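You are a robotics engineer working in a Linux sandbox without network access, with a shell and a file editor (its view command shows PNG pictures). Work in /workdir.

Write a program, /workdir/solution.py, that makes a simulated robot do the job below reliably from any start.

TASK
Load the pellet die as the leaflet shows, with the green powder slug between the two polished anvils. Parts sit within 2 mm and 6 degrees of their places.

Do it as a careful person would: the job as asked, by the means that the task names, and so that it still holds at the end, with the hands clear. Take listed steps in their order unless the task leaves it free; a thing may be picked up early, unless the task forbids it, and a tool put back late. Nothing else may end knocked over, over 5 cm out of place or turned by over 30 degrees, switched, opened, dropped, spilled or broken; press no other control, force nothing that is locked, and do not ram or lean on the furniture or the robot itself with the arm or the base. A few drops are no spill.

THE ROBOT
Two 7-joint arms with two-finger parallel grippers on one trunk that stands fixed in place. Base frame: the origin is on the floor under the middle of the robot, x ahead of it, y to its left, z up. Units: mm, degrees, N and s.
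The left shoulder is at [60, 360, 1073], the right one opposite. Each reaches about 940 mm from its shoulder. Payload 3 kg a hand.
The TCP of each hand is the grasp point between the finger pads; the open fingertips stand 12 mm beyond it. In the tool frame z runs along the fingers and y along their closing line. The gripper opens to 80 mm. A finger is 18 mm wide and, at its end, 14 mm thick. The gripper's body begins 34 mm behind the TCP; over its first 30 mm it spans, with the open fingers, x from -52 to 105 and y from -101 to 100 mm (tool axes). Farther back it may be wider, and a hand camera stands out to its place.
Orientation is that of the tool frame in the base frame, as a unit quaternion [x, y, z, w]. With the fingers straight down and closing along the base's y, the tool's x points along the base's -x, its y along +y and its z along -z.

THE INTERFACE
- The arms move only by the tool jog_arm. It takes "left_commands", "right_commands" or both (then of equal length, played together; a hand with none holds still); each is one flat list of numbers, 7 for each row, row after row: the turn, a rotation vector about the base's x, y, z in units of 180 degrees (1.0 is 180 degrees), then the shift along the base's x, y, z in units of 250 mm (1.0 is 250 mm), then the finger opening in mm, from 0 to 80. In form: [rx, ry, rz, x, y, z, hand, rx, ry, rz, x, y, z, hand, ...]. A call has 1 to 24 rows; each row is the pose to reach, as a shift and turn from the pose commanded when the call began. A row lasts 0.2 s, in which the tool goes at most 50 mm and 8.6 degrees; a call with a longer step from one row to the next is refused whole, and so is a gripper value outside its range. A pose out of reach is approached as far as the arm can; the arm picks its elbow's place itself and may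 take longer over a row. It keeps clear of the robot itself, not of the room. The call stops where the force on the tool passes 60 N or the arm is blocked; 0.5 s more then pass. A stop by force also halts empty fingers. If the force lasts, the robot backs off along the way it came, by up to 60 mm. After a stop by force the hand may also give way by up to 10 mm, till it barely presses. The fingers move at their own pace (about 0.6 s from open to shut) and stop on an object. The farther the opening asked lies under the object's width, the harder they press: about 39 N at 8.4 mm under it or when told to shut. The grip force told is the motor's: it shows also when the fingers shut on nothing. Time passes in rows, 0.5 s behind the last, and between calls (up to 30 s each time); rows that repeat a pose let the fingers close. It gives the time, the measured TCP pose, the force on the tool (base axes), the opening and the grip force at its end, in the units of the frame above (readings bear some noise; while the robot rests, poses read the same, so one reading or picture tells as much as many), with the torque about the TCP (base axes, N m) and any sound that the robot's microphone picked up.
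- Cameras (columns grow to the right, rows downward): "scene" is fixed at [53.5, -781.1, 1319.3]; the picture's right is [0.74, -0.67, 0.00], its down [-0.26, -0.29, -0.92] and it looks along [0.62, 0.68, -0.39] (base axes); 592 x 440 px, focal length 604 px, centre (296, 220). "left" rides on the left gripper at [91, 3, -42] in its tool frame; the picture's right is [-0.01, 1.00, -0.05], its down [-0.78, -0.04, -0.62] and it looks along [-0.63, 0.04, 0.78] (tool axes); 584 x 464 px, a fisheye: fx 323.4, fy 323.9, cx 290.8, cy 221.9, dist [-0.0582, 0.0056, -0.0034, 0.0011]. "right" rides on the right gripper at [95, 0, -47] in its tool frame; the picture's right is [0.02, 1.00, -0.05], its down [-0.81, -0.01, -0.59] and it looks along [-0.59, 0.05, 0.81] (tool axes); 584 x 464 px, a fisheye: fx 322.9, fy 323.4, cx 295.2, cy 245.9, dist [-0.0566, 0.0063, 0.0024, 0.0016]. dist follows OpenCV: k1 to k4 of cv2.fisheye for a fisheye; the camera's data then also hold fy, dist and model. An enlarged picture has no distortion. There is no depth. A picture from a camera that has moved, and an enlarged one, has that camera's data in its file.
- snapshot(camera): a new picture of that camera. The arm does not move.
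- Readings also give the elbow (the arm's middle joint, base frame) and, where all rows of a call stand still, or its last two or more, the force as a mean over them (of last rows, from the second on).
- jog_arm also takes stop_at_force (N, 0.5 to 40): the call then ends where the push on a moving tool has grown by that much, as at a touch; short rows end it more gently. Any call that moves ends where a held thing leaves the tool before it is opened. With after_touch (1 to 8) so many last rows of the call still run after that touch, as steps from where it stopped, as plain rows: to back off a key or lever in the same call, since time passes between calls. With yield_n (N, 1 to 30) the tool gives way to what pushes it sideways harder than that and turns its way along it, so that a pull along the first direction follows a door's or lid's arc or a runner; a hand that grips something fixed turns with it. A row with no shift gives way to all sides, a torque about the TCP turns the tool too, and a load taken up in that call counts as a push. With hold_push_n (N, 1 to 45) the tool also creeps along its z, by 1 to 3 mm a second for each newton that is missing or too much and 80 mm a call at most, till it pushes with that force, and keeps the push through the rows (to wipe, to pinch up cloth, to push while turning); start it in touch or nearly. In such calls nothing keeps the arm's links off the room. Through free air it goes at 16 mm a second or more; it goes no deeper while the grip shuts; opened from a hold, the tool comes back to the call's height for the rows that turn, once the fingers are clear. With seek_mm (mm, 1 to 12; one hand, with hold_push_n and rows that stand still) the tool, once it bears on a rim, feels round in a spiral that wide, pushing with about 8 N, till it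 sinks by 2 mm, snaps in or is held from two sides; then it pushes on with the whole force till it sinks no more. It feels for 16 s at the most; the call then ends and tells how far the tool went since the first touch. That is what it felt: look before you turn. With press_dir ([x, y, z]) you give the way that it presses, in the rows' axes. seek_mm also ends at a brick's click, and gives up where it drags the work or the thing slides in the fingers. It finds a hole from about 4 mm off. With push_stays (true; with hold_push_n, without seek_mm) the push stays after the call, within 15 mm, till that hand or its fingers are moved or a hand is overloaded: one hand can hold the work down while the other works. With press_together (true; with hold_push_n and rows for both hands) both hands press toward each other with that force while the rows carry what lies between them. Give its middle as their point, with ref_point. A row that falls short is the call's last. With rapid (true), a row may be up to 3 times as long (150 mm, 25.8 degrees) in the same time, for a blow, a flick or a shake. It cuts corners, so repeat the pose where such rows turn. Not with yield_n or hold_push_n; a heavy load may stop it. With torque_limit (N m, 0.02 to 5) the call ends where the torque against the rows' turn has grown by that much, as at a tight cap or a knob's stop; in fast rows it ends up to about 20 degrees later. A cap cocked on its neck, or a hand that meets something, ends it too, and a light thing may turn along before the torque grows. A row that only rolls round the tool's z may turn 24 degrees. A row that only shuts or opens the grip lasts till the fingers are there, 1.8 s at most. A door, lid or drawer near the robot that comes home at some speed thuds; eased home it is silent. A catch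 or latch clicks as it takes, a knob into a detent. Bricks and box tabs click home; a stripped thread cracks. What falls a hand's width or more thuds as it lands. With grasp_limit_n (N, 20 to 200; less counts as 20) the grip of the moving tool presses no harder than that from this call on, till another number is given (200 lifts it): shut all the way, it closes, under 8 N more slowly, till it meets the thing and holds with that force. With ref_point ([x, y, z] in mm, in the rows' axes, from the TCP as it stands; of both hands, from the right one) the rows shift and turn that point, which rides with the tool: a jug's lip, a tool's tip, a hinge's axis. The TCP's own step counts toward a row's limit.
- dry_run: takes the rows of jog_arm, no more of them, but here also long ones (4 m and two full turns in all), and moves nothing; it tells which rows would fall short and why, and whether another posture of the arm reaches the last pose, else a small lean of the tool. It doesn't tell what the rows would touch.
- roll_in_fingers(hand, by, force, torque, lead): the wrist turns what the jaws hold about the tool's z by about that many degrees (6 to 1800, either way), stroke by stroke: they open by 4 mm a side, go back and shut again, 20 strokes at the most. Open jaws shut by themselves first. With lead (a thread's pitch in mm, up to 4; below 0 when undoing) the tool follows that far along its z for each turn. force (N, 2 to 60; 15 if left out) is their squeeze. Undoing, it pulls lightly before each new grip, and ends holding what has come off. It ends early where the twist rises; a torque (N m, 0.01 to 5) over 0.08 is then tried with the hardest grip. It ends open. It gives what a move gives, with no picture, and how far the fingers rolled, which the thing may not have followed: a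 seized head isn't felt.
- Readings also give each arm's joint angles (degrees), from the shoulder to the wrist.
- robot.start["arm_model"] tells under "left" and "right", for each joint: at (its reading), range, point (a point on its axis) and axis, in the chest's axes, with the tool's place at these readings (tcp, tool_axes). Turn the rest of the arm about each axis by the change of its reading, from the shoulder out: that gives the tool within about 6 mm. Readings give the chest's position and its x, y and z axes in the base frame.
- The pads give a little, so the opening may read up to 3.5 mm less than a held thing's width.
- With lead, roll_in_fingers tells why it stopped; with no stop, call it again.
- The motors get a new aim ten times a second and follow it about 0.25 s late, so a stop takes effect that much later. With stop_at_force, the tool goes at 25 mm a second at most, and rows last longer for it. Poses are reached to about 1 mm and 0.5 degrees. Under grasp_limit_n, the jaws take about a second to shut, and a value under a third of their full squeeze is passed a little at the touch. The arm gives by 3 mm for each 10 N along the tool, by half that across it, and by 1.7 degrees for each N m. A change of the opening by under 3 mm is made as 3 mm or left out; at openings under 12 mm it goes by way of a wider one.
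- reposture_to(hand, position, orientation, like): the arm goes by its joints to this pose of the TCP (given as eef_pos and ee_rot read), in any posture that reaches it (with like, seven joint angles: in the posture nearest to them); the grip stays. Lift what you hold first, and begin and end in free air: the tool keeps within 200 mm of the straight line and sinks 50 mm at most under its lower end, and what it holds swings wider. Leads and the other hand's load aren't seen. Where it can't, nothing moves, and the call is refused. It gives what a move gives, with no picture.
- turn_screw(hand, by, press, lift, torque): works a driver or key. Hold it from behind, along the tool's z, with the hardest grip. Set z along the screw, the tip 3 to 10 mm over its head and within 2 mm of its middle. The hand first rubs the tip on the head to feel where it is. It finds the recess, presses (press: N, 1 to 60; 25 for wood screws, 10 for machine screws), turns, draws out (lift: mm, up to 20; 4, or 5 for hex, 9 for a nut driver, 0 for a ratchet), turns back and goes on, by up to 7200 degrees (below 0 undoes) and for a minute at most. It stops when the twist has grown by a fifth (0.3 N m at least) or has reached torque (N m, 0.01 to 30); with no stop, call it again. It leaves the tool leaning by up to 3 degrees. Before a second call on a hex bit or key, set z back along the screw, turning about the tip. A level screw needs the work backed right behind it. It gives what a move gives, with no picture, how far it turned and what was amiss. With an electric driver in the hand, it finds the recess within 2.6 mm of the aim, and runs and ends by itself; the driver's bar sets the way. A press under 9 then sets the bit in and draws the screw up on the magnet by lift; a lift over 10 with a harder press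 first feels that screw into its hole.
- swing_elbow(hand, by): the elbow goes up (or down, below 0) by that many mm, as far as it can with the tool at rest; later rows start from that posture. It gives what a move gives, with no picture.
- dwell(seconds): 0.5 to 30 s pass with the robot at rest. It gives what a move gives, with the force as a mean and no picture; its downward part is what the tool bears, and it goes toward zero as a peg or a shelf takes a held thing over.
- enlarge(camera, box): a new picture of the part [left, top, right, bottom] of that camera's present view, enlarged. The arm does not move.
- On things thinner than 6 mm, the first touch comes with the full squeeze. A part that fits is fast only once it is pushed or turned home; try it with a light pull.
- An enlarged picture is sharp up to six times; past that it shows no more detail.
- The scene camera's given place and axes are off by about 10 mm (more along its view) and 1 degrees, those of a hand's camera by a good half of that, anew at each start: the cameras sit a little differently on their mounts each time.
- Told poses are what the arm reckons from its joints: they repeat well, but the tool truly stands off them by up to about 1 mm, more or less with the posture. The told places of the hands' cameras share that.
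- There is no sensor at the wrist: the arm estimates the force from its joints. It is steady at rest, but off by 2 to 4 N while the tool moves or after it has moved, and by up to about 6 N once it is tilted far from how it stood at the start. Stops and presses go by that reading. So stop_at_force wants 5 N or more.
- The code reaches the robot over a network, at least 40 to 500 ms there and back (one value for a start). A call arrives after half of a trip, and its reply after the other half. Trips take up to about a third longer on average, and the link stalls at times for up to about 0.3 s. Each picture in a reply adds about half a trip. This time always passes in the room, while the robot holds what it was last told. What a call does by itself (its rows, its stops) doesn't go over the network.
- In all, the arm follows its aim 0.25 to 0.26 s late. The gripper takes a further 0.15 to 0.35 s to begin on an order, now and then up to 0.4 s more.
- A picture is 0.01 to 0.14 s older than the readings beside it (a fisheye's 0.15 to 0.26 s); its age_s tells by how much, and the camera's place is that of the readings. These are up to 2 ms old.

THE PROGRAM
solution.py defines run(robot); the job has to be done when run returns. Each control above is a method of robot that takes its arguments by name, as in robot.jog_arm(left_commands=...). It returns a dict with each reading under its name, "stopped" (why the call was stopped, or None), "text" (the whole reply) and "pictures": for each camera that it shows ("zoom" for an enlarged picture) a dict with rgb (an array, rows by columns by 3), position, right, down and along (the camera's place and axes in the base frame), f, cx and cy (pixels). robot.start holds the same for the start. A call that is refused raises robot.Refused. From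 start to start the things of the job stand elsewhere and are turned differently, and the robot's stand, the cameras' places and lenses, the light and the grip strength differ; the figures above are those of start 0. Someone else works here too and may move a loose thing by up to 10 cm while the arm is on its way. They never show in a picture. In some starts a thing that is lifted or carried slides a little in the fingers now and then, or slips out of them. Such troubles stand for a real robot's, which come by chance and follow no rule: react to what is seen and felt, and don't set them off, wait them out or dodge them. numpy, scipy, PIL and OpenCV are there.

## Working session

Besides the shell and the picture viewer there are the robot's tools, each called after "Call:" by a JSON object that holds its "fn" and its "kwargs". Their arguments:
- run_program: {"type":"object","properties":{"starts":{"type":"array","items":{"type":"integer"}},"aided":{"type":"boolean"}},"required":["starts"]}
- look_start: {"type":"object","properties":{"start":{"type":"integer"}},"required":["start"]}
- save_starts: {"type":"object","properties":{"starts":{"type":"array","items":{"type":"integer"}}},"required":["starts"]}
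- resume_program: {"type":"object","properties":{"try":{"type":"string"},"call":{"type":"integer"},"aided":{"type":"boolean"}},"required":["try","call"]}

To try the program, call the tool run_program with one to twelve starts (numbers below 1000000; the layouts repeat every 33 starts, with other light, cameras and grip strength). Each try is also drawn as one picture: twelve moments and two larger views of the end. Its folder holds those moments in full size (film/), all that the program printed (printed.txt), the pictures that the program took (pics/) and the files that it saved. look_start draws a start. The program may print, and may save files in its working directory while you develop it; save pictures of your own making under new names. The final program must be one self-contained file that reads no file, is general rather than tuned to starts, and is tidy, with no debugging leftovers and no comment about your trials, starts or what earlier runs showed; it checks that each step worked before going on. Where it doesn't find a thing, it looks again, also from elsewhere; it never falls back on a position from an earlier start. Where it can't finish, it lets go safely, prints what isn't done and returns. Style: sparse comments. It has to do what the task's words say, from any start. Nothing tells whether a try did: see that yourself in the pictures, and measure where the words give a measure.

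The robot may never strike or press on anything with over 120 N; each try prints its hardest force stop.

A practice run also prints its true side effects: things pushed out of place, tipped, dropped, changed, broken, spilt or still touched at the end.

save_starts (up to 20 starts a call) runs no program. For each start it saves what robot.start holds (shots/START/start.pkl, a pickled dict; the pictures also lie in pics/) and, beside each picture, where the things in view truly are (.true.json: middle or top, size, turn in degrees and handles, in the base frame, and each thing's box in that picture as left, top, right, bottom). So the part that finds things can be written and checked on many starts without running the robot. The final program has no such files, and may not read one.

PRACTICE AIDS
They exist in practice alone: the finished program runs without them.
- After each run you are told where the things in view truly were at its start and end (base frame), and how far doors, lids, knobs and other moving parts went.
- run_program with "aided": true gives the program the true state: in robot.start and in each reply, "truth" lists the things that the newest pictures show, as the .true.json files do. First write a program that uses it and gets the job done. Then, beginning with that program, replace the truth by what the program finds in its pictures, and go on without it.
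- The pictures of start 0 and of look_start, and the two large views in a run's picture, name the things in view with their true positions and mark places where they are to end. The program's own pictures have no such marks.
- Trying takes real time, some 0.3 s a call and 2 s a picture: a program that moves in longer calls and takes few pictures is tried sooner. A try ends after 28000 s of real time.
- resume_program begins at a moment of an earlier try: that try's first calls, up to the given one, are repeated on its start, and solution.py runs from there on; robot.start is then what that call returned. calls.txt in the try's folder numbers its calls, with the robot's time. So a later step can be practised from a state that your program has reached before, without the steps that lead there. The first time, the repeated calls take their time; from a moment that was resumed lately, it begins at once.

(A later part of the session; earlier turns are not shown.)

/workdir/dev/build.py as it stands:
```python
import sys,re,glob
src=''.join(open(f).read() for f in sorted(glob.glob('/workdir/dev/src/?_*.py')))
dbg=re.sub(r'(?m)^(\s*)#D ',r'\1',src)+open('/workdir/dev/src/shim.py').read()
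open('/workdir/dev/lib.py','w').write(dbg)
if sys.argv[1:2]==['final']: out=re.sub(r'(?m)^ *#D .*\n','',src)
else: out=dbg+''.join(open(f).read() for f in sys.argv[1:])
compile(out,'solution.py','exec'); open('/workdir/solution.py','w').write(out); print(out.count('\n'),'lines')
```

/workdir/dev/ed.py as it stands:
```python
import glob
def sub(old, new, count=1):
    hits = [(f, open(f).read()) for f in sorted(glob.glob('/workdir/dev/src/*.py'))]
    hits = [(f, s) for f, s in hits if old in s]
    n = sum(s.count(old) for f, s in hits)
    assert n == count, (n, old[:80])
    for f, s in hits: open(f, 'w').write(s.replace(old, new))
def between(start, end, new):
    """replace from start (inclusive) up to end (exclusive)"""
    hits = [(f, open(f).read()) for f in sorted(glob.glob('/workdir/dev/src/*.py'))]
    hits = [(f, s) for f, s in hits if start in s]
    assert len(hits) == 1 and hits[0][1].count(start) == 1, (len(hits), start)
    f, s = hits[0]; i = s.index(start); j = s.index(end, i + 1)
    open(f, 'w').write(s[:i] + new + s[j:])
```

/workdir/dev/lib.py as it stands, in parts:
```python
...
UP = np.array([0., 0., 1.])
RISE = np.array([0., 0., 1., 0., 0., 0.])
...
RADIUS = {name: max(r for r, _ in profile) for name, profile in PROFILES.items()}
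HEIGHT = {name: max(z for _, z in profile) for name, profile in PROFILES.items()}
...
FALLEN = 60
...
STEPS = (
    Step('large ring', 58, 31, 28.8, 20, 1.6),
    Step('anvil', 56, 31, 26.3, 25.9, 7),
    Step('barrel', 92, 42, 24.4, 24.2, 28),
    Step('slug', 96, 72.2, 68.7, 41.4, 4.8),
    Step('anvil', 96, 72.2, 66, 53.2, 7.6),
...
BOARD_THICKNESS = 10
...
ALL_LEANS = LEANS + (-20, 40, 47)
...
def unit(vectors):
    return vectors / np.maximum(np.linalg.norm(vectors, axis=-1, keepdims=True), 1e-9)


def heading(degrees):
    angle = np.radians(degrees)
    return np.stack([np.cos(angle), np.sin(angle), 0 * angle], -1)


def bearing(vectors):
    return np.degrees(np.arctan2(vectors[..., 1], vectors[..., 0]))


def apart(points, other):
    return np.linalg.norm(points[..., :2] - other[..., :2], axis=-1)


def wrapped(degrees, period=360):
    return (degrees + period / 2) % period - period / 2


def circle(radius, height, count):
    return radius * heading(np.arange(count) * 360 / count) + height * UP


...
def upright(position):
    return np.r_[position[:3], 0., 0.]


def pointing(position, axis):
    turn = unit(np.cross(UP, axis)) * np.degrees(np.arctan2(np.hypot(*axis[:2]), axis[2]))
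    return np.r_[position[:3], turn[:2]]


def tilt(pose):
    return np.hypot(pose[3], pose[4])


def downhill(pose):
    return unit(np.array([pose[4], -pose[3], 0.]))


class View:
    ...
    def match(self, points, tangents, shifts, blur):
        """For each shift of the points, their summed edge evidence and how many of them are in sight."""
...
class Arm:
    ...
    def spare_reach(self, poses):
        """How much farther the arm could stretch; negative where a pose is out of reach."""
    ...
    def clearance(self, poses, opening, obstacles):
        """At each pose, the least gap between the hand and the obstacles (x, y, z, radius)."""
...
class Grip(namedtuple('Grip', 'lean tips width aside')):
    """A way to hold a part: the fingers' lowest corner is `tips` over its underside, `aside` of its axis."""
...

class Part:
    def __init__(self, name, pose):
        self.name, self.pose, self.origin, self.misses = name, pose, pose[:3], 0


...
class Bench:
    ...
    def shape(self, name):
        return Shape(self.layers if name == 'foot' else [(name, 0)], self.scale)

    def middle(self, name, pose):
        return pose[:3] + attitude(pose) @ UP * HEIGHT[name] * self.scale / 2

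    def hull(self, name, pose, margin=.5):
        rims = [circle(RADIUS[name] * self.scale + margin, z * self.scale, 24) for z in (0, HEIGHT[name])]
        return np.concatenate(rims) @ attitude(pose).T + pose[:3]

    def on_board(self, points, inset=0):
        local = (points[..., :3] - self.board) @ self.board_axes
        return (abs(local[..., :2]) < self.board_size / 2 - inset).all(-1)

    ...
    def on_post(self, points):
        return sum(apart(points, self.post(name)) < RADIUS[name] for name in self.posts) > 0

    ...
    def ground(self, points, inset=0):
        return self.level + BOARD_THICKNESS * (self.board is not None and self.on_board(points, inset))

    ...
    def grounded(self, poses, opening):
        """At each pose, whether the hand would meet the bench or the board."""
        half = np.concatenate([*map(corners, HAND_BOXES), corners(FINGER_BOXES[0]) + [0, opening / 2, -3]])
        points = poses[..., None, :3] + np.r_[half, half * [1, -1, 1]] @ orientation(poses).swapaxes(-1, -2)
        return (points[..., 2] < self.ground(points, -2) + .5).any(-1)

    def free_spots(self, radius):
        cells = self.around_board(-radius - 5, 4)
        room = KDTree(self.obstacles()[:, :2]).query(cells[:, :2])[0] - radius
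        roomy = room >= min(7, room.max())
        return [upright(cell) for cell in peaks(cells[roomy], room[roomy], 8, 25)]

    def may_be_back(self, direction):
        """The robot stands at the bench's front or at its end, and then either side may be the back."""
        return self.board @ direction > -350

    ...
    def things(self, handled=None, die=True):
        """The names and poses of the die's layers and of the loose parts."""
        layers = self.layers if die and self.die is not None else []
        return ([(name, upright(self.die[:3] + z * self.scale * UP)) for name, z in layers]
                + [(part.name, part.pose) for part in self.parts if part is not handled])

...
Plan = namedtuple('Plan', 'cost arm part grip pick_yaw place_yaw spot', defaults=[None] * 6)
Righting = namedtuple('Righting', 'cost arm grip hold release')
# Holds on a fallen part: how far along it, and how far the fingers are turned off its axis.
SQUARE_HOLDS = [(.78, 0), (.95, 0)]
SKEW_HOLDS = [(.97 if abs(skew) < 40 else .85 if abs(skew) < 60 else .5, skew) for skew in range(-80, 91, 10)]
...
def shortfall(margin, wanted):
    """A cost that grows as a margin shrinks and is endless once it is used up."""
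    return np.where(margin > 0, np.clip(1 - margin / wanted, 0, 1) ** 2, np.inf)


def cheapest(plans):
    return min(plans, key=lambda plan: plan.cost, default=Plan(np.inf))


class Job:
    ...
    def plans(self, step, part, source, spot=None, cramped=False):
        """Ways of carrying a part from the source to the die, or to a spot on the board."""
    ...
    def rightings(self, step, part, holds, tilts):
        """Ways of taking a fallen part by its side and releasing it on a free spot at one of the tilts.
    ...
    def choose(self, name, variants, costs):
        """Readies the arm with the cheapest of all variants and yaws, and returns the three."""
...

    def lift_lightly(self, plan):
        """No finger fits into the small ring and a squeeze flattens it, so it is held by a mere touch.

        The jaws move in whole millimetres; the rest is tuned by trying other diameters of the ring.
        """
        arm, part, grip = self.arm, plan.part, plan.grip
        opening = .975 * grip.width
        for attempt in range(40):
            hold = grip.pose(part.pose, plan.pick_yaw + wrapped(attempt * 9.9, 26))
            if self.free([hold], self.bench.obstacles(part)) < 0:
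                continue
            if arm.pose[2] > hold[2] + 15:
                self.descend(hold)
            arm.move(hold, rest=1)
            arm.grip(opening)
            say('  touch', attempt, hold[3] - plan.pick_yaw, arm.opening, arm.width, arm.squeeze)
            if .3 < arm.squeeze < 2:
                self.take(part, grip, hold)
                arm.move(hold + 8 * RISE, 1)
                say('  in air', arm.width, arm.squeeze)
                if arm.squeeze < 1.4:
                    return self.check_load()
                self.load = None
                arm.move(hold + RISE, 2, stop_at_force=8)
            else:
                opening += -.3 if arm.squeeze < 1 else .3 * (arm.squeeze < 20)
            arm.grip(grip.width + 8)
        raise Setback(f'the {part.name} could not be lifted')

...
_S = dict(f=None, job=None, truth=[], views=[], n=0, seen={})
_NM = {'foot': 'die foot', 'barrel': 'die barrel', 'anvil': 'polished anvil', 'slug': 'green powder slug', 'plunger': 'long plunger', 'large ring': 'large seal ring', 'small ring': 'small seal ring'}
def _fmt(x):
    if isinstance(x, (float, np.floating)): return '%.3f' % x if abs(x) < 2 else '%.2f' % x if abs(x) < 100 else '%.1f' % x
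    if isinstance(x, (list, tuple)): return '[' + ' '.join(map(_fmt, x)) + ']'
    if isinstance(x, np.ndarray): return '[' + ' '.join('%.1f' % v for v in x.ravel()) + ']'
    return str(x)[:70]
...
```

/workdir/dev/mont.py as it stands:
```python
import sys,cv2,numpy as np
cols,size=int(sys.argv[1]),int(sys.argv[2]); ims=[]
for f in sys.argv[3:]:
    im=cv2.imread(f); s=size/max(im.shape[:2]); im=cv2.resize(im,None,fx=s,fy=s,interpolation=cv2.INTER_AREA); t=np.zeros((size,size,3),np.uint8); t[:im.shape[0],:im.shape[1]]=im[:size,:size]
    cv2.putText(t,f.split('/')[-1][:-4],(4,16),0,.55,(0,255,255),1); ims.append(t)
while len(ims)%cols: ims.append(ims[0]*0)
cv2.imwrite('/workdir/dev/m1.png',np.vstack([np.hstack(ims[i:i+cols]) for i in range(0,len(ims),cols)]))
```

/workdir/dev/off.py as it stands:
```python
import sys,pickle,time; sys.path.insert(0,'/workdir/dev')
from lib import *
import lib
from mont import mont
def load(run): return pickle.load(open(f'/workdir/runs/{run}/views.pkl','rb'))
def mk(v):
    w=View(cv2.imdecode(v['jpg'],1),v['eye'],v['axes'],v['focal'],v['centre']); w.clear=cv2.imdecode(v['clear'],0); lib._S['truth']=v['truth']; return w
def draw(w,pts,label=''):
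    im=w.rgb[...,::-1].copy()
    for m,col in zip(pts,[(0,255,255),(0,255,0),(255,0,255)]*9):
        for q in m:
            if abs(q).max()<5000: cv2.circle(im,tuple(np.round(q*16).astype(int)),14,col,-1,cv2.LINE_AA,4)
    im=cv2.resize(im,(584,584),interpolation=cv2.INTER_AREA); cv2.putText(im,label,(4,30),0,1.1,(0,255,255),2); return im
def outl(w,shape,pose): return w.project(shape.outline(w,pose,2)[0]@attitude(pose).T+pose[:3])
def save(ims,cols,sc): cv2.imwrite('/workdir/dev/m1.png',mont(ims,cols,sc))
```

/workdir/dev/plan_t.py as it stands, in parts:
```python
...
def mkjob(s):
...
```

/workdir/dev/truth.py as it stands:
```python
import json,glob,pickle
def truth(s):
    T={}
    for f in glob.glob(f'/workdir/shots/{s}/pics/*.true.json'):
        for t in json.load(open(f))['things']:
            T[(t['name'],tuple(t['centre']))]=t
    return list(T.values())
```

```bash
cd /workdir && mv dev/mont.py dev/tile.py && grep -n "mont" dev/*.py | head; cat dev/see.py; cat dev/plan_t.py
```

```text
dev/off.py:4:from mont import mont
dev/off.py:15:def save(ims,cols,sc): cv2.imwrite('/workdir/dev/m1.png',mont(ims,cols,sc))
dev/see.py:2:from mont import mont
dev/see.py:15:cv2.imwrite('/workdir/dev/m1.png',mont(ims,int(sys.argv[1]),min(1,float(sys.argv[2])))); print(len(ims))
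dev/show.py:2:from mont import mont
dev/show.py:8:cv2.imwrite('/workdir/dev/m1.png',mont(ims,cols,sc)); print(len(L),len(ims))
dev/t1.py:2:from vis import *; from mont import mont
dev/t1.py:15:cv2.imwrite('dev/m1.png',mont(ims,3))
dev/t2.py:2:from vis import *; from mont import mont
dev/t2.py:34:cv2.imwrite('dev/m1.png',mont(ims,3))
import sys,pickle,cv2,numpy as np; sys.path.insert(0,'/workdir/dev')
from mont import mont
# see.py cols scale run:idx,idx ...
ims=[]
for a in sys.argv[3:]:
    r,sel=a.split(':'); L=pickle.load(open(f'/workdir/runs/{r}/views.pkl','rb'))
    idx=[i for i,v in enumerate(L) if v['marks']] if sel=='m' else [j for s in sel.split(',') for j in (range(int(s.split('-')[0]),int(s.split('-')[1])+1) if '-' in s else [int(s)])]
    for i in idx:
        v=L[i]; im=cv2.imdecode(v['jpg'],1)[...,::-1].copy(); c=cv2.imdecode(v['clear'],0); cv2.drawContours(im,cv2.findContours(c,cv2.RETR_LIST,cv2.CHAIN_APPROX_SIMPLE)[0],-1,(255,128,0),1)
        for m,col in zip(v['marks'],[(0,255,255),(0,255,0),(255,0,255)]*9):
            for q in m:
                if abs(q).max()<5000: cv2.circle(im,tuple(np.round(q*16).astype(int)),14,col,-1,cv2.LINE_AA,4)
        im=cv2.resize(im,(584,584),interpolation=cv2.INTER_AREA) if float(sys.argv[2])<=1 else im
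        cv2.putText(im,f"{r[-2:]}:{i}",(4,30),0,1.1,(0,255,255),2); ims.append(im)
cv2.imwrite('/workdir/dev/m1.png',mont(ims,int(sys.argv[1]),min(1,float(sys.argv[2])))); print(len(ims))
from off import *
from truth import truth
import io
lib._S['f']=io.StringIO()
class R: pass
def mkjob(s):
    r=R(); r.start=pickle.load(open(f'/workdir/shots/{s}/start.pkl','rb')); j=Job(r); j.arm=j.arms[0]; b=j.bench; T=truth(s); N={v:k for k,v in lib._NM.items()}
    g=lambda n:[t for t in T if t['name']==n]
    if not g('die parts board') or not g('die leaflet') or sum(t['name'] in N for t in T)<8: return None
    f=g('die foot')[0]; k=b.scale=f['size'][0]/80; b.level=f['centre'][2]-15.5*k
    b.die=upright(np.r_[f['centre'][:2],b.level]+8.6*k*heading(f['yaw']-90)); t=g('die parts board')[0]
    b.board=np.r_[t['centre'][:2],b.level+10]; b.board_axes=np.stack([heading(t['yaw']),heading(t['yaw']+90),UP],1); b.board_size=np.array(t['size'][:2])
    for t in T:
        n=N.get(t['name'])
        if n and n!='foot':
            p=upright(np.array(t['centre'],float))
            if n in RINGS: b.posts[n]=(p[:3]-b.board)@b.board_axes*[1,1,0]
            p[2]=b.surface(p); b.parts.append(Part(n,p))
    t=g('die leaflet')[0]; axes=np.stack([heading(t['yaw']+90),heading(t['yaw']),UP]); corner=np.r_[t['centre'][:2],b.level]-np.array([96.5,210,0])@axes
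    pts=easel()@axes+corner; b.leaflet=np.c_[pts,np.full(len(pts),7.)]
    return j
if __name__=='__main__':
  for s in map(int,sys.argv[1:]) if sys.argv[1:] else range(33):
    j=mkjob(s)
    if not j: continue
    b=j.bench; o=''; t=time.time()
    for st in STEPS:
        for i in range(3):
            if st.name=='large ring' and i==0:
                p=[p for p in b.parts if p.name==st.name][0]; d=unit((b.board-p.pose[:3])*[1,1,0]); p.pose=np.r_[p.pose[:3]+14*d,-20*d[1],20*d[0]]
            try: p=j.plan(st)
            except Setback: o+=' %s/INF'%st.name[:2]; b.parts.remove([p for p in b.parts if p.name==st.name][0]); break
            j.arm=p.arm; o+=' %s/%s%d/%.0f%s'%(st.name[:2],p.arm.side[0],p.grip.lean,p.cost,'>' if p.spot is not None else '')
            if p.spot is None: b.parts.remove(p.part); break
            p.part.pose=p.spot
        b.layers.append((st.name,st.seat))
    print(s,o,'%.0fs'%(time.time()-t),flush=True)
```

```bash
cd /workdir && cat > dev/mont.py <<'E'
import cv2,numpy as np
def mont(ims,cols,sc=1):
    ims=[cv2.resize(i,None,fx=sc,fy=sc,interpolation=cv2.INTER_AREA) for i in ims]; h=max(i.shape[0] for i in ims); w=max(i.shape[1] for i in ims)
    ims=[np.pad(i,[(0,h-i.shape[0]),(0,w-i.shape[1]),(0,0)]) for i in ims]
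    while len(ims)%cols: ims.append(ims[0]*0)
    return np.vstack([np.hstack(ims[i:i+cols]) for i in range(0,len(ims),cols)])
E
cat > dev/cases.py <<'E'
from plan_t import *
def setup(s,n):
    j=mkjob(s)
    if not j: return None
    b=j.bench
    for st in STEPS[:n]:
        b.parts.remove([p for p in b.parts if p.name==st.name][0]); b.layers.append((st.name,st.seat))
    st=STEPS[n]; p=[p for p in b.parts if p.name==st.name][0]
    return j,b,st,p
def sample(s,n,lying,rng):
    j,b,st,p=setup(s,n); k=b.scale; b.parts.remove(p)
    for _ in range(5000):
        c=b.die[:3]+heading(bearing(b.board-b.die[:3])+rng.normal(0,30))*rng.uniform(45,85); c[2]=b.ground(c); ax=heading(rng.uniform(0,360))
        pose=pointing(c+RADIUS[st.name]*k*UP-ax*HEIGHT[st.name]*k/2,ax) if lying else upright(c); H=b.hull(st.name,pose,0)
        if len(set(b.on_board(H)))==1 and all(apart(H,q).min()>RADIUS[m]*k and apart(c,q)>(RADIUS[m]+10)*k for m,q in b.things()) and not b.on_post(H).any(): return pose
def feasible(j,st,p):
    if tilt(p.pose)>FALLEN: return any(np.isfinite(r.cost) for r in j.rightings(st,p,SKEW_HOLDS,[90]))
    spot=j.bench.free_spots(RADIUS[st.name])[0]
    return any(np.isfinite(r.cost) for r in itertools.chain(j.plans(st,p,p.pose,spot),j.plans(st,p,p.pose,spot,True)))
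if __name__=='__main__':
    w=int(sys.argv[1]); rng=np.random.default_rng(w); out=[]
    for s in range(w,33,2):
        if not mkjob(s): continue
        for n,lying in ((3,1),(4,1),(4,1),(4,0),(5,1),(6,0),(6,0)):
            pose=sample(s,n,lying,rng); j,b,st,p=setup(s,n); p.pose=pose
            out.append((s,n,lying,pose,feasible(j,st,p),apart(b.middle(st.name,pose),b.die)))
    pickle.dump(out,open(f'/workdir/dev/cases{w}.pkl','wb'))
E
cd dev && (time (OMP_NUM_THREADS=1 python3 cases.py 0 & OMP_NUM_THREADS=1 python3 cases.py 1; wait)) 2>&1 | tail -4; python3 - <<'E'
import pickle,numpy as np
C=pickle.load(open('cases0.pkl','rb'))+pickle.load(open('cases1.pkl','rb'))
for n,l in ((3,1),(4,1),(4,0),(5,1),(6,0)):
    print(n,l,[ '%d/%d'%(sum(not c[4] for c in C if c[1:3]==(n,l) and a<=c[5]<b),sum(1 for c in C if c[1:3]==(n,l) and a<=c[5]<b)) for a,b in ((40,56),(56,64),(64,72),(72,90))])
E
```

```text
real	0m50.052s
user	1m26.502s
sys	0m0.403s
3 1 ['2/3', '5/8', '2/6', '0/11']
4 1 ['4/7', '4/9', '5/17', '3/23']
4 0 ['4/8', '1/7', '0/9', '0/4']
5 1 ['0/1', '1/5', '2/8', '5/14']
6 0 ['3/3', '12/13', '11/15', '7/25']
```

```bash
cd /workdir/dev && python3 - <<'E'
from ed import *
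sub('''        rims = [circle(RADIUS[name] * self.scale + margin, z * self.scale, 24) for z in (0, HEIGHT[name])]
''','''        rims = [circle(RADIUS[name] * self.scale + margin, HEIGHT[name] * self.scale * z, 24) for z in (0, .5, 1)]
''')
sub('''    def may_be_back(self, direction):
''','''    def slides(self, part, ways):
        """For each way, how far to push the part so that it lies level with most room, and the room gained."""
        lengths = np.arange(0, 51, 5)
        hulls = self.hull(part.name, part.pose, -.5) + lengths[:, None, None, None] * ways[:, None]
        room = KDTree(self.obstacles(part)[:, :2]).query(hulls[..., :2])[0].min(-1)
        outward = abs((hulls - self.board) @ self.board_axes[:, 1]).max(-1)
        good = (self.ground(hulls) == self.ground(hulls[0]).min()).all(-1) & (lengths > 5)[:, None]
        good &= outward <= np.maximum(outward[0], self.board_size[1] / 2)
        good &= np.minimum.accumulate(room) > np.minimum(room[0], 4) - 1.5
        gains = np.where(good, np.minimum(room, 50) - room[0], -np.inf)
        return lengths[gains.argmax(0)], gains.max(0)

    def may_be_back(self, direction):
''')
sub('''    def lift_lightly(self, plan):
''','''    def pushing(self, part, yaws, lengths, lean, side, face):
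        """Hand poses that bring a finger's face, so far ahead of the TCP, down behind a part and push it."""
        hull, ways = self.bench.hull(part.name, part.pose), side * heading(yaws - 90)
        middle = np.r_[hull.mean(0)[:2], self.bench.ground(hull).min()]
        start = Grip(lean, 1.5, 0, 0).pose(upright(middle), yaws)
        start[:, :3] += (((hull - middle) @ ways.T).min(0) - 3 - face)[:, None] * ways
        poses = np.linspace(start, start + np.c_[(lengths[:, None] + 3) * ways, 0 * ways], 3)
        poses[..., 2] += BOARD_THICKNESS * self.bench.grounded(poses, 80).any(0) * (np.ptp(hull[:, 2]) > 14)
        return np.array([poses[0] + 30 * RISE, *poses, poses[-1] + 30 * RISE])

    def nudge(self, part):
        """Pushes a part that cannot be taken where it lies toward more room."""
        bench, obstacles = self.bench, self.bench.obstacles(part)

        @functools.lru_cache(None)
        def slides(arm, side):
            yaws = bearing(part.pose[:3] - arm.shoulder) + arm.twists
            return yaws, *bench.slides(part, side * heading(yaws - 90))

        def costs(arm, variant):
            yaws, lengths, gains = slides(arm, variant[1])
            poses = self.pushing(part, yaws, lengths, *variant)
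            cost = 2 * shortfall(arm.spare_reach(poses).min(0) - 6, 25) - gains / 5 + (variant[0] / 25) ** 2
            cost[bench.grounded(poses, 80).any(0)] = np.inf
            for i in np.flatnonzero(np.isfinite(cost)):
                cost[i] += 6 * shortfall(arm.clearance(poses[:, i], 80, obstacles).min(), 10)
            return yaws, cost + (variant[2] > 0)
        arm, variant, yaw = self.choose(part.name, list(itertools.product(ALL_LEANS, (-1, 1), (-40, 54))), costs)
        yaws, lengths, _ = slides(arm, variant[1])
        poses = self.pushing(part, yaws, lengths, *variant)[:, list(yaws).index(yaw)]
        #D if _S.get('dry'): return poses, variant
        return poses

    def lift_lightly(self, plan):
''')
E
cd .. && python3 dev/build.py && cat > dev/nudge_t.py <<'E'
from cases import *
lib._S['dry']=1
w=int(sys.argv[1]); C=[c for c in pickle.load(open(f'/workdir/dev/cases{w}.pkl','rb')) if not c[4]]; res=[]
for s,n,lying,pose,_,d in C:
    j,b,st,p=setup(s,n); p.pose=pose.copy(); j.use=lambda a:None; o=''; t=time.time(); r='far'
    for i in range(3):
        try: poses,v=j.nudge(p)
        except Setback: r='none%d'%i; break
        m=(poses[3]-poses[1])[:3]; m-=3*unit(m); p.pose[:3]+=m; o+=' %s L%.0f d%.0f'%(v,np.linalg.norm(m),apart(b.middle(st.name,p.pose),b.die))
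        if feasible(j,st,p): r='ok%d'%(i+1); break
    res.append((n,lying,r))
    if r[:2]!='ok' and len(sys.argv)>2: print(s,n,lying,'d%.0f'%d,'x%.0f'%pose[0],r,o,'%.0fs'%(time.time()-t),flush=True)
print(sorted(Counter(res).items()))
E
cd dev && (time (OMP_NUM_THREADS=1 python3 nudge_t.py 0 v > f1.txt 2>&1 & OMP_NUM_THREADS=1 python3 nudge_t.py 1 v > f2.txt 2>&1; wait)) 2>&1 | tail -4; cat f1.txt f2.txt | cut -c1-400
```

```text
1771 lines

real	0m42.592s
user	1m21.871s
sys	0m0.457s
0 6 0 d70 x739 none0  1s
4 6 0 d56 x680 none0  0s
6 4 0 d55 x730 none1  (47, 1, 54) L10 d48 2s
6 5 1 d78 x859 none0  0s
8 6 0 d78 x795 none0  0s
8 6 0 d62 x710 far  (25, -1, 54) L15 d52 (25, -1, 54) L10 d50 (32, -1, 54) L10 d45 2s
12 4 1 d76 x807 none0  0s
12 6 0 d56 x762 none0  0s
12 6 0 d73 x763 none0  0s
14 6 0 d66 x789 none1  (40, -1, 54) L15 d71 1s
16 3 1 d57 x770 none0  1s
16 4 1 d55 x747 none0  1s
16 4 0 d52 x751 none0  1s
16 5 1 d82 x821 none2  (0, -1, 54) L10 d76 (0, -1, 54) L10 d71 4s
16 6 0 d62 x757 none0  0s
18 6 0 d71 x762 none0  0s
20 4 1 d54 x795 none0  1s
20 6 0 d82 x786 none0  0s
26 5 1 d68 x806 far  (47, -1, 54) L50 d103 (47, -1, 54) L15 d115 (32, 1, 54) L10 d116 5s
26 6 0 d60 x770 none2  (-8, 1, 54) L10 d61 (25, -1, 54) L10 d58 1s
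26 6 0 d70 x839 none0  0s
30 3 1 d54 x701 none0  1s
30 5 1 d74 x761 none0  1s
32 3 1 d61 x809 none2  (-8, 1, 54) L10 d58 (0, -1, 54) L10 d56 4s
32 5 1 d79 x890 none0  0s
32 6 0 d62 x772 none2  (-8, 1, 54) L10 d61 (25, -1, 54) L15 d52 1s
[((3, 1, 'none0'), 2), ((3, 1, 'none2'), 1), ((3, 1, 'ok1'), 2), ((3, 1, 'ok2'), 1), ((4, 0, 'none0'), 1), ((4, 0, 'none1'), 1), ((4, 1, 'none0'), 3), ((4, 1, 'ok1'), 4), ((4, 1, 'ok2'), 1), ((5, 1, 'far'), 1), ((5, 1, 'none0'), 3), ((5, 1, 'none2'), 1), ((5, 1, 'ok1'), 1), ((6, 0, 'far'), 1), ((6, 0, 'none0'), 9), ((6, 0, 'none1'), 1), ((6, 0, 'none2'), 2), ((6, 0, 'ok1'), 2), ((6, 0, 'ok2'), 1)]
1 3 1 d57 x731 none1  (-8, 1, 54) L10 d55 3s
1 4 1 d61 x718 none1  (-8, 1, 54) L10 d58 3s
1 4 0 d55 x713 none1  (25, -1, 54) L10 d54 2s
1 6 0 d74 x754 none0  1s
7 3 1 d55 x771 none1  (32, -1, 54) L40 d75 2s
7 4 1 d51 x798 none0  1s
7 4 0 d48 x781 none0  1s
7 5 1 d70 x833 none2  (-8, -1, 54) L10 d66 (-8, -1, 54) L10 d63 4s
7 6 0 d55 x792 none0  0s
7 6 0 d63 x810 none0  0s
9 6 0 d61 x667 none0  1s
9 6 0 d61 x673 none0  1s
13 4 1 d70 x844 none0  0s
15 3 1 d59 x760 none1  (18, -1, 54) L10 d56 3s
15 6 0 d68 x743 none0  0s
17 6 0 d67 x719 none0  1s
17 6 0 d60 x656 far  (-8, 1, 54) L10 d58 (25, -1, 54) L15 d51 (40, -1, 54) L10 d46 3s
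21 6 0 d62 x696 none0  1s
21 6 0 d61 x686 none0  1s
23 6 0 d74 x822 none0  0s
25 6 0 d58 x793 none0  0s
27 6 0 d65 x745 none0  0s
29 4 1 d78 x703 far  (0, -1, 54) L10 d72 (10, 1, -40) L15 d80 (0, -1, 54) L10 d74 6s
29 4 0 d60 x680 none0  1s
29 6 0 d71 x591 none1  (0, 1, 54) L10 d70 1s
29 6 0 d80 x716 none0  0s
31 5 1 d62 x813 none0  1s
[((3, 1, 'none1'), 3), ((4, 0, 'none0'), 2), ((4, 0, 'none1'), 1), ((4, 1, 'far'), 1), ((4, 1, 'none0'), 2), ((4, 1, 'none1'), 1), ((4, 1, 'ok1'), 4), ((5, 1, 'none0'), 1), ((5, 1, 'none2'), 1), ((6, 0, 'far'), 1), ((6, 0, 'none0'), 13), ((6, 0, 'none1'), 1), ((6, 0, 'ok1'), 2)]
```

```bash
cd /workdir/dev && python3 - <<'E'
from ed import *
between('''    def slides(self, part, ways):''','''    def may_be_back(self, direction):''','''    def gains(self, part, ways):
        """The room that a part gains by each of the pushes along each way, if it then lies level."""
        hulls = self.hull(part.name, part.pose, -.5) + PUSHES[:, None, None, None] * ways[:, None]
        walls = KDTree(self.obstacles(part)[:, :2])
        gaps, room = walls.query(hulls[..., :2])[0].min(-1), walls.query(hulls[..., :2].mean(2))[0].clip(0, 70)
        outward, floors = abs((hulls - self.board) @ self.board_axes[:, 1]).max(-1), self.ground(hulls)
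        good = (floors == floors[0].min()).all(-1) & (outward <= np.maximum(outward[0], self.board_size[1] / 2))
        good &= np.minimum.accumulate(gaps) > np.minimum(gaps[0], 4) - 1.5
        gains = room - room[0] + 25 * (8 < tilt(part.pose) < 82)
        return np.where(good & (gains > 1) & (PUSHES > 5)[:, None], gains, -np.inf)

''')
between('''    def pushing(self, part, yaws''','''    def lift_lightly(self, plan):''','''    def pushes(self, part):
        """Ways of pushing a part toward more room with the inner or the outer face of an open finger."""
        bench, hull = self.bench, self.bench.hull(part.name, part.pose)
        middle, obstacles = np.r_[hull.mean(0)[:2], bench.ground(hull).min()], bench.obstacles(part)
        obstacles = obstacles[apart(obstacles, middle) < 330]
        heights = [tips for tips in (1.5, 1.5 + BOARD_THICKNESS) if tips < np.ptp(hull[:, 2]) - 2.5]
        for arm, side in itertools.product(self.arms, (-1, 1)):
            yaws = bearing(middle - arm.shoulder) + arm.twists
            ways = side * heading(yaws - 90)
            gains, behind = bench.gains(part, ways), ((hull - middle) @ ways.T).min(0)
            for lean, tips, face in itertools.product(ALL_LEANS, heights, (-40, 54)):
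                ahead = np.where(PUSHES, PUSHES, -3)[:, None] + behind - face
                poses = Grip(lean, tips, 0, 0).pose(upright(middle), yaws) + ahead[..., None] * np.c_[ways, 0 * ways]
                cost = 2 * shortfall(arm.spare_reach(poses) - 8, 25) + np.where(bench.grounded(poses, 80), np.inf, 0)
                cost = np.maximum.accumulate(cost) - gains / 4 + (lean / 25) ** 2 + tips / 10 + (face > 0)
                for i in np.flatnonzero(np.isfinite(cost).any(0)):
                    gaps = np.min([arm.clearance(poses[:, i] + z * RISE, 80, obstacles) for z in (0, 25)], 0)
                    total = cost[:, i] + 6 * shortfall(np.minimum.accumulate(gaps), 10)
                    yield Push(total.min(), arm, poses[0, i], poses[total.argmin(), i])

''')
sub('''Righting = namedtuple('Righting', 'cost arm grip hold release')
''','''Righting = namedtuple('Righting', 'cost arm grip hold release')
Push = namedtuple('Push', 'cost arm start end')
''')
sub('''

class Part:''','''PUSHES = np.arange(0, 51, 5)


class Part:''')
E
cd .. && python3 dev/build.py && cat > dev/nudge_t.py <<'E'
from cases import *
w=int(sys.argv[1]); C=[c for c in pickle.load(open(f'/workdir/dev/cases{w}.pkl','rb')) if not c[4]]; res=[]
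for s,n,lying,pose,_,d in C:
    j,b,st,p=setup(s,n); p.pose=pose.copy(); o=''; t=time.time(); r='far'
    loc=lambda: lib._fmt(np.round((b.middle(st.name,p.pose)-b.die[:3])@b.board_axes)[1::-1]*[1,-1]).replace('.0','')
    o=loc()
    for i in range(4):
        q=cheapest(j.pushes(p))
        if not np.isfinite(q.cost): r='none%d'%i; break
        m=(q.end-q.start)[:3]; m-=3*unit(m); p.pose[:3]+=m; o+=' l%d%s'%(q.end[4],loc())
        if feasible(j,st,p): r='ok%d'%(i+1); break
    res.append((n,lying,r))
    if r[:2]!='ok' and len(sys.argv)>2: print(s,n,lying,'x%.0f'%pose[0],'edge%.0f'%(abs((b.die[:3]-b.board)@b.board_axes[:,0])-b.board_size[0]/2),'ac%.0f'%((b.die[:3]-b.board)@b.board_axes[:,1]),'ax%.0f'%wrapped(bearing(downhill(pose)),180)*lying,r,o,'%.0fs'%(time.time()-t),flush=True)
print(' '.join('%d%d:%s=%d'%(*k,v) for k,v in sorted(Counter(res).items())))
E
cd dev && (time (OMP_NUM_THREADS=1 python3 nudge_t.py 0 v > f1.txt 2>&1 & OMP_NUM_THREADS=1 python3 nudge_t.py 1 v > f2.txt 2>&1; wait)) 2>&1 | tail -4; cat f1.txt f2.txt | cut -c1-400
```

```text
1759 lines

real	1m59.184s
user	3m33.171s
sys	0m14.774s
0 6 0 x739 edge55 ac-21  none0 [67 22] 1s
6 4 0 x730 edge62 ac27  none1 [-34 43] l47[-27 50] 3s
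6 5 1 x859 edge62 ac27 ax37 none0 [77 6] 1s
8 6 0 x795 edge103 ac-8  none0 [54 56] 1s
12 4 1 x807 edge85 ac-6 ax61 none0 [76 -1] 1s
12 5 1 x764 edge85 ac-6 ax7 none1 [13 73] l-15[48 75] 3s
12 6 0 x762 edge85 ac-6  none1 [33 46] l32[47 41] 2s
12 6 0 x763 edge85 ac-6  none0 [36 63] 1s
14 6 0 x789 edge110 ac16  none1 [25 61] l40[35 59] 2s
16 3 1 x770 edge78 ac-5 ax16 none1 [32 48] l0[44 39] 6s
16 4 1 x747 edge78 ac-5 ax4 none2 [23 50] l0[41 41] l0[52 31] 9s
16 4 0 x751 edge78 ac-5  none0 [19 49] 2s
16 5 1 x821 edge78 ac-5 ax-22 none0 [65 51] 1s
16 6 0 x757 edge78 ac-5  none1 [25 57] l-8[35 56] 1s
18 6 0 x762 edge103 ac-2  none0 [56 44] 1s
20 3 1 x784 edge106 ac18 ax-38 none3 [38 59] l0[16 93] l0[31 94] l-8[46 92] 8s
20 4 1 x795 edge106 ac18 ax-52 none1 [36 40] l10[43 33] 4s
20 6 0 x786 edge106 ac18  none0 [36 74] 1s
26 5 1 x806 edge77 ac-59 ax42 none2 [49 48] l40[97 36] l32[107 33] 6s
26 6 0 x770 edge77 ac-59  far [-5 60] l-8[10 61] l-8[34 56] l-8[44 53] l-8[52 48] 2s
26 6 0 x839 edge77 ac-59  none0 [61 35] 1s
30 3 1 x701 edge89 ac-85 ax52 far [44 32] l40[50 25] l10[55 16] l-8[60 -4] l0[60 -14] 19s
30 5 1 x761 edge89 ac-85 ax9 none2 [74 -2] l10[72 -27] l10[70 -37] 11s
32 3 1 x809 edge77 ac26 ax-11 none2 [11 60] l-8[21 59] l-8[30 56] 6s
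32 5 1 x890 edge77 ac26 ax-12 none0 [60 51] 1s
32 6 0 x772 edge77 ac26  none1 [-32 53] l-8[-24 59] 1s
31:far=1 31:none1=1 31:none2=1 31:none3=1 31:ok1=2 40:none0=1 40:none1=1 41:none0=1 41:none1=1 41:none2=1 41:ok1=4 41:ok2=1 51:none0=3 51:none1=1 51:none2=2 60:far=1 60:none0=6 60:none1=4 60:ok1=3 60:ok2=2
1 3 1 x731 edge80 ac-66 ax-28 none2 [47 32] l0[53 24] l0[58 15] 11s
1 4 0 x713 edge80 ac-66  far [36 43] l-8[50 29] l0[57 16] l0[61 1] l0[62 -9] 11s
1 6 0 x754 edge80 ac-66  none0 [73 -10] 1s
7 3 1 x771 edge66 ac5 ax-58 none1 [18 52] l32[58 54] 3s
7 4 1 x798 edge66 ac5 ax-6 none2 [38 34] l0[52 19] l0[57 11] 8s
7 4 0 x781 edge66 ac5  none0 [27 39] 2s
7 5 1 x833 edge66 ac5 ax-43 none0 [64 28] 1s
7 6 0 x792 edge66 ac5  none0 [38 39] 1s
7 6 0 x810 edge66 ac5  none0 [60 19] 0s
9 6 0 x667 edge102 ac-25  none2 [33 51] l-8[42 48] l40[52 44] 4s
9 6 0 x673 edge102 ac-25  none1 [40 46] l-8[49 41] 2s
11 6 0 x792 edge98 ac-50  none0 [74 40] 1s
13 4 1 x844 edge56 ac32 ax-49 none0 [18 68] 1s
15 3 1 x760 edge89 ac-14 ax-88 far [29 51] l-8[38 48] l32[56 39] l40[66 38] l32[76 36] 15s
15 4 1 x768 edge89 ac-14 ax-0 none1 [30 60] l32[80 59] 5s
17 6 0 x719 edge104 ac-7  none1 [38 55] l-8[47 51] 2s
21 6 0 x696 edge94 ac-9  none1 [37 50] l40[46 47] 2s
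21 6 0 x686 edge94 ac-9  none2 [26 55] l-8[40 49] l40[50 46] 4s
23 6 0 x822 edge78 ac-56  none0 [56 48] 1s
25 6 0 x793 edge71 ac-81  none1 [54 22] l0[60 14] 2s
29 4 1 x703 edge66 ac3 ax-38 none0 [63 47] 1s
29 4 0 x680 edge66 ac3  none2 [31 52] l0[47 40] l0[54 32] 7s
29 6 0 x591 edge66 ac3  none0 [-58 40] 0s
29 6 0 x716 edge66 ac3  none0 [74 29] 1s
31 5 1 x813 edge62 ac-76 ax79 none3 [62 5] l0[65 -19] l10[61 -39] l10[58 -49] 12s
31:far=1 31:none1=1 31:none2=1 40:far=1 40:none0=1 40:none2=1 41:none0=2 41:none1=1 41:none2=1 41:ok1=4 51:none0=1 51:none3=1 60:none0=7 60:none1=4 60:none2=2 60:ok1=4
```

```bash
cd /workdir/dev && cat truth.py; python3 - <<'E'
from plan_t import *
import glob,json
names=Counter()
for s in range(33):
    j=mkjob(s)
    if not j: continue
    b=j.bench; T=truth(s); out=b.board_axes[:,1]*np.sign(b.board_axes[0,1]); al=b.board_axes[:,0]*np.sign(b.board_axes[1,0])
    lf=[t for t in T if t['name']=='die leaflet'][0]; lo=heading(lf['yaw']+90)
    o=''
    for t in T:
        if t['name'] in lib._NM.values() or 'die' in t['name']: continue
        c=np.array(t['centre'],float)
        if any(w in t['name'] for w in ('speed dial','tare','glass rod')) or t['name'] in('hot plate stirrer','balance'): o+=' %s(%d,%d,L%d)'%(t['name'].split()[-1][:4],(c-b.board)@out,(c-b.die[:3])@al,(c-lf['centre'])@lo); names[t['name'],tuple(t.get('size',()))]+=1
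    print(s,'rot%d'%wrapped(lf['yaw']-bearing(b.board_axes[:,0])),'die%d,L%d'%((b.die[:3]-b.board)@out,(b.die[:3]-lf['centre'])@lo),o)
print(names.most_common(8))
E
```

```text
import json,glob,pickle
def truth(s):
    T={}
    for f in glob.glob(f'/workdir/shots/{s}/pics/*.true.json'):
        for t in json.load(open(f))['things']:
            T[(t['name'],tuple(t['centre']))]=t
    return list(T.values())
0 rot2 die-21,L-14  butt(209,194,L223) dial(205,-50,L210)
1 rot-7 die-65,L-29  butt(155,182,L167) dial(154,-69,L198)
2 rot4 die17,L24 
4 rot-5 die-76,L-16  dial(146,-70,L212)
6 rot-2 die27,L-38 
7 rot13 die5,L-51  butt(183,253,L179) rod(164,83,L121)
8 rot4 die-8,L-7 
9 rot2 die-24,L-67 
10 rot-6 die-65,L-29 
11 rot7 die-50,L-82 
12 rot-5 die-5,L-10  butt(199,211,L174)
13 rot-5 die31,L31 
14 rot14 die16,L14 
15 rot-15 die-13,L44 
16 rot-9 die-4,L4  dial(162,-60,L179) rod(120,26,L123)
17 rot4 die-7,L-39  butt(219,211,L201)
18 rot4 die-2,L-70  butt(232,274,L182) rod(153,81,L90)
19 rot10 die17,L21  dial(218,-21,L215)
20 rot-7 die18,L11  butt(213,209,L179)
21 rot0 die-9,L-45  butt(183,234,L147) rod(141,59,L105)
23 rot-8 die-56,L-53 
25 rot-18 die-80,L-58  butt(202,151,L163)
26 rot-5 die-59,L-53 
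27 rot-1 die-36,L-54 
29 rot10 die3,L-59 
30 rot0 die-85,L-59  butt(184,223,L210)
31 rot-6 die-76,L-67 
32 rot13 die25,L-10 
[(('balance tare button', ()), 10), (('hot plate stirrer speed dial', ()), 5), (('glass rod', (180.0, 7.0, 7.0)), 1), (('glass rod', (194.0, 8.0, 8.0)), 1), (('glass rod', (179.0, 7.0, 7.0)), 1), (('glass rod', (182.0, 7.0, 7.0)), 1)]
```

```bash
cd /workdir && python3 - <<'E'
import glob,re,numpy as np
num=lambda s:np.array(re.findall(r'-?\d+\.?\d*',s),float)
n=0
for f in sorted(glob.glob('runs/0[4-7]*/out.txt')):
    L=open(f).read().split('\n')
    if any(' X ' in l for l in L): continue
    n+=any('seated small ring' in l for l in L)
    die=None; stop=None
    for i,l in enumerate(L):
        m=re.match(r'\d+ #\d+ (die|foot) \[([^\]]*)\]',l)
        if m: die=num(m[2])[:3]
        if 'slipped' in l and die is not None:
            prev=[x for x in L[max(0,i-5):i]]; st=[x for x in prev if 'STOP' in x]; rt=[x for x in prev if 'route' in x]; ld=[x for x in prev if ' load ' in x]
            pos=num(re.findall(r'\[([^\]]*)\]',st[-1])[0])[:3] if st else num(re.findall(r'\[([^\]]*)\]',rt[-1])[1])[:3] if rt else die
            name=l.split('the ')[1].split(' slipped')[0]
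            nxt=[x for x in L[i:] if ('PLAN '+name in x or 'STAND '+name in x)][:1]
            p=num(re.findall(r'\[([^\]]*)\]',nxt[0])[0]) if nxt else np.r_[die,0,0]
            print(f[5:-8],name,'stop' if st else 'seen',np.round(pos-die).astype(int),'->',np.round(p[:3]-die).astype(int),int(np.hypot(*p[3:5])))
print(n)
E
```

```text
048_start26 small ring seen [0 0 0] -> [-14 260  18] 0
048_start31 plunger stop [39 65 98] -> [-18 -85  -1] 0
048_start66 small ring seen [ -2   2 145] -> [ -8 104  10] 0
048_start73 large ring stop [ 47 257  59] -> [ 32 301  10] 0
048_start73 small ring seen [ -2   1 140] -> [ -9 265  17] 0
048_start73 small ring seen [ -4   1 143] -> [ -8 265  17] 0
048_start73 small ring seen [ -2   1 142] -> [-3 75  9] 0
048_start73 small ring seen [0 0 0] -> [-4 76  9] 0
049_start11 small ring seen [ 23 268  55] -> [ 23 268  17] 0
049_start20 anvil stop [ -2  75 113] -> [-1 54 -2] 0
049_start30 small ring seen [0 0 0] -> [ 57 291  18] 0
049_start30 small ring seen [0 0 0] -> [ 57 291  18] 0
060_start122 barrel stop [ 18 309 104] -> [ 20 347  10] 0
060_start122 small ring seen [0 0 0] -> [-42 118   0] 0
060_start122 small ring seen [0 0 0] -> [-38 115   0] 0
060_start122 small ring seen [-38 115  48] -> [-39 113   0] 0
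060_start124 small ring seen [0 0 0] -> [-41 262  18] 0
060_start124 small ring seen [-41 262  56] -> [-41 262  18] 0
060_start124 small ring seen [ -1   0 139] -> [-24 145  10] 0
068_start106 small ring seen [0 0 0] -> [ -7 267  17] 0
069_start209 large ring stop [ 30 196  70] -> [ 36 229  10] 0
069_start209 barrel stop [ 42 146 105] -> [ 66 195  10] 0
069_start248 anvil stop [-14  74  83] -> [-2 42  9] 93
069_start288 large ring stop [  8 132  70] -> [ 33 169  10] 0
070_start248 large ring stop [-42 368  56] -> [-39 352  18] 19
070_start248 barrel stop [ 40 330 140] -> [ 42 342  10] 0
38
```

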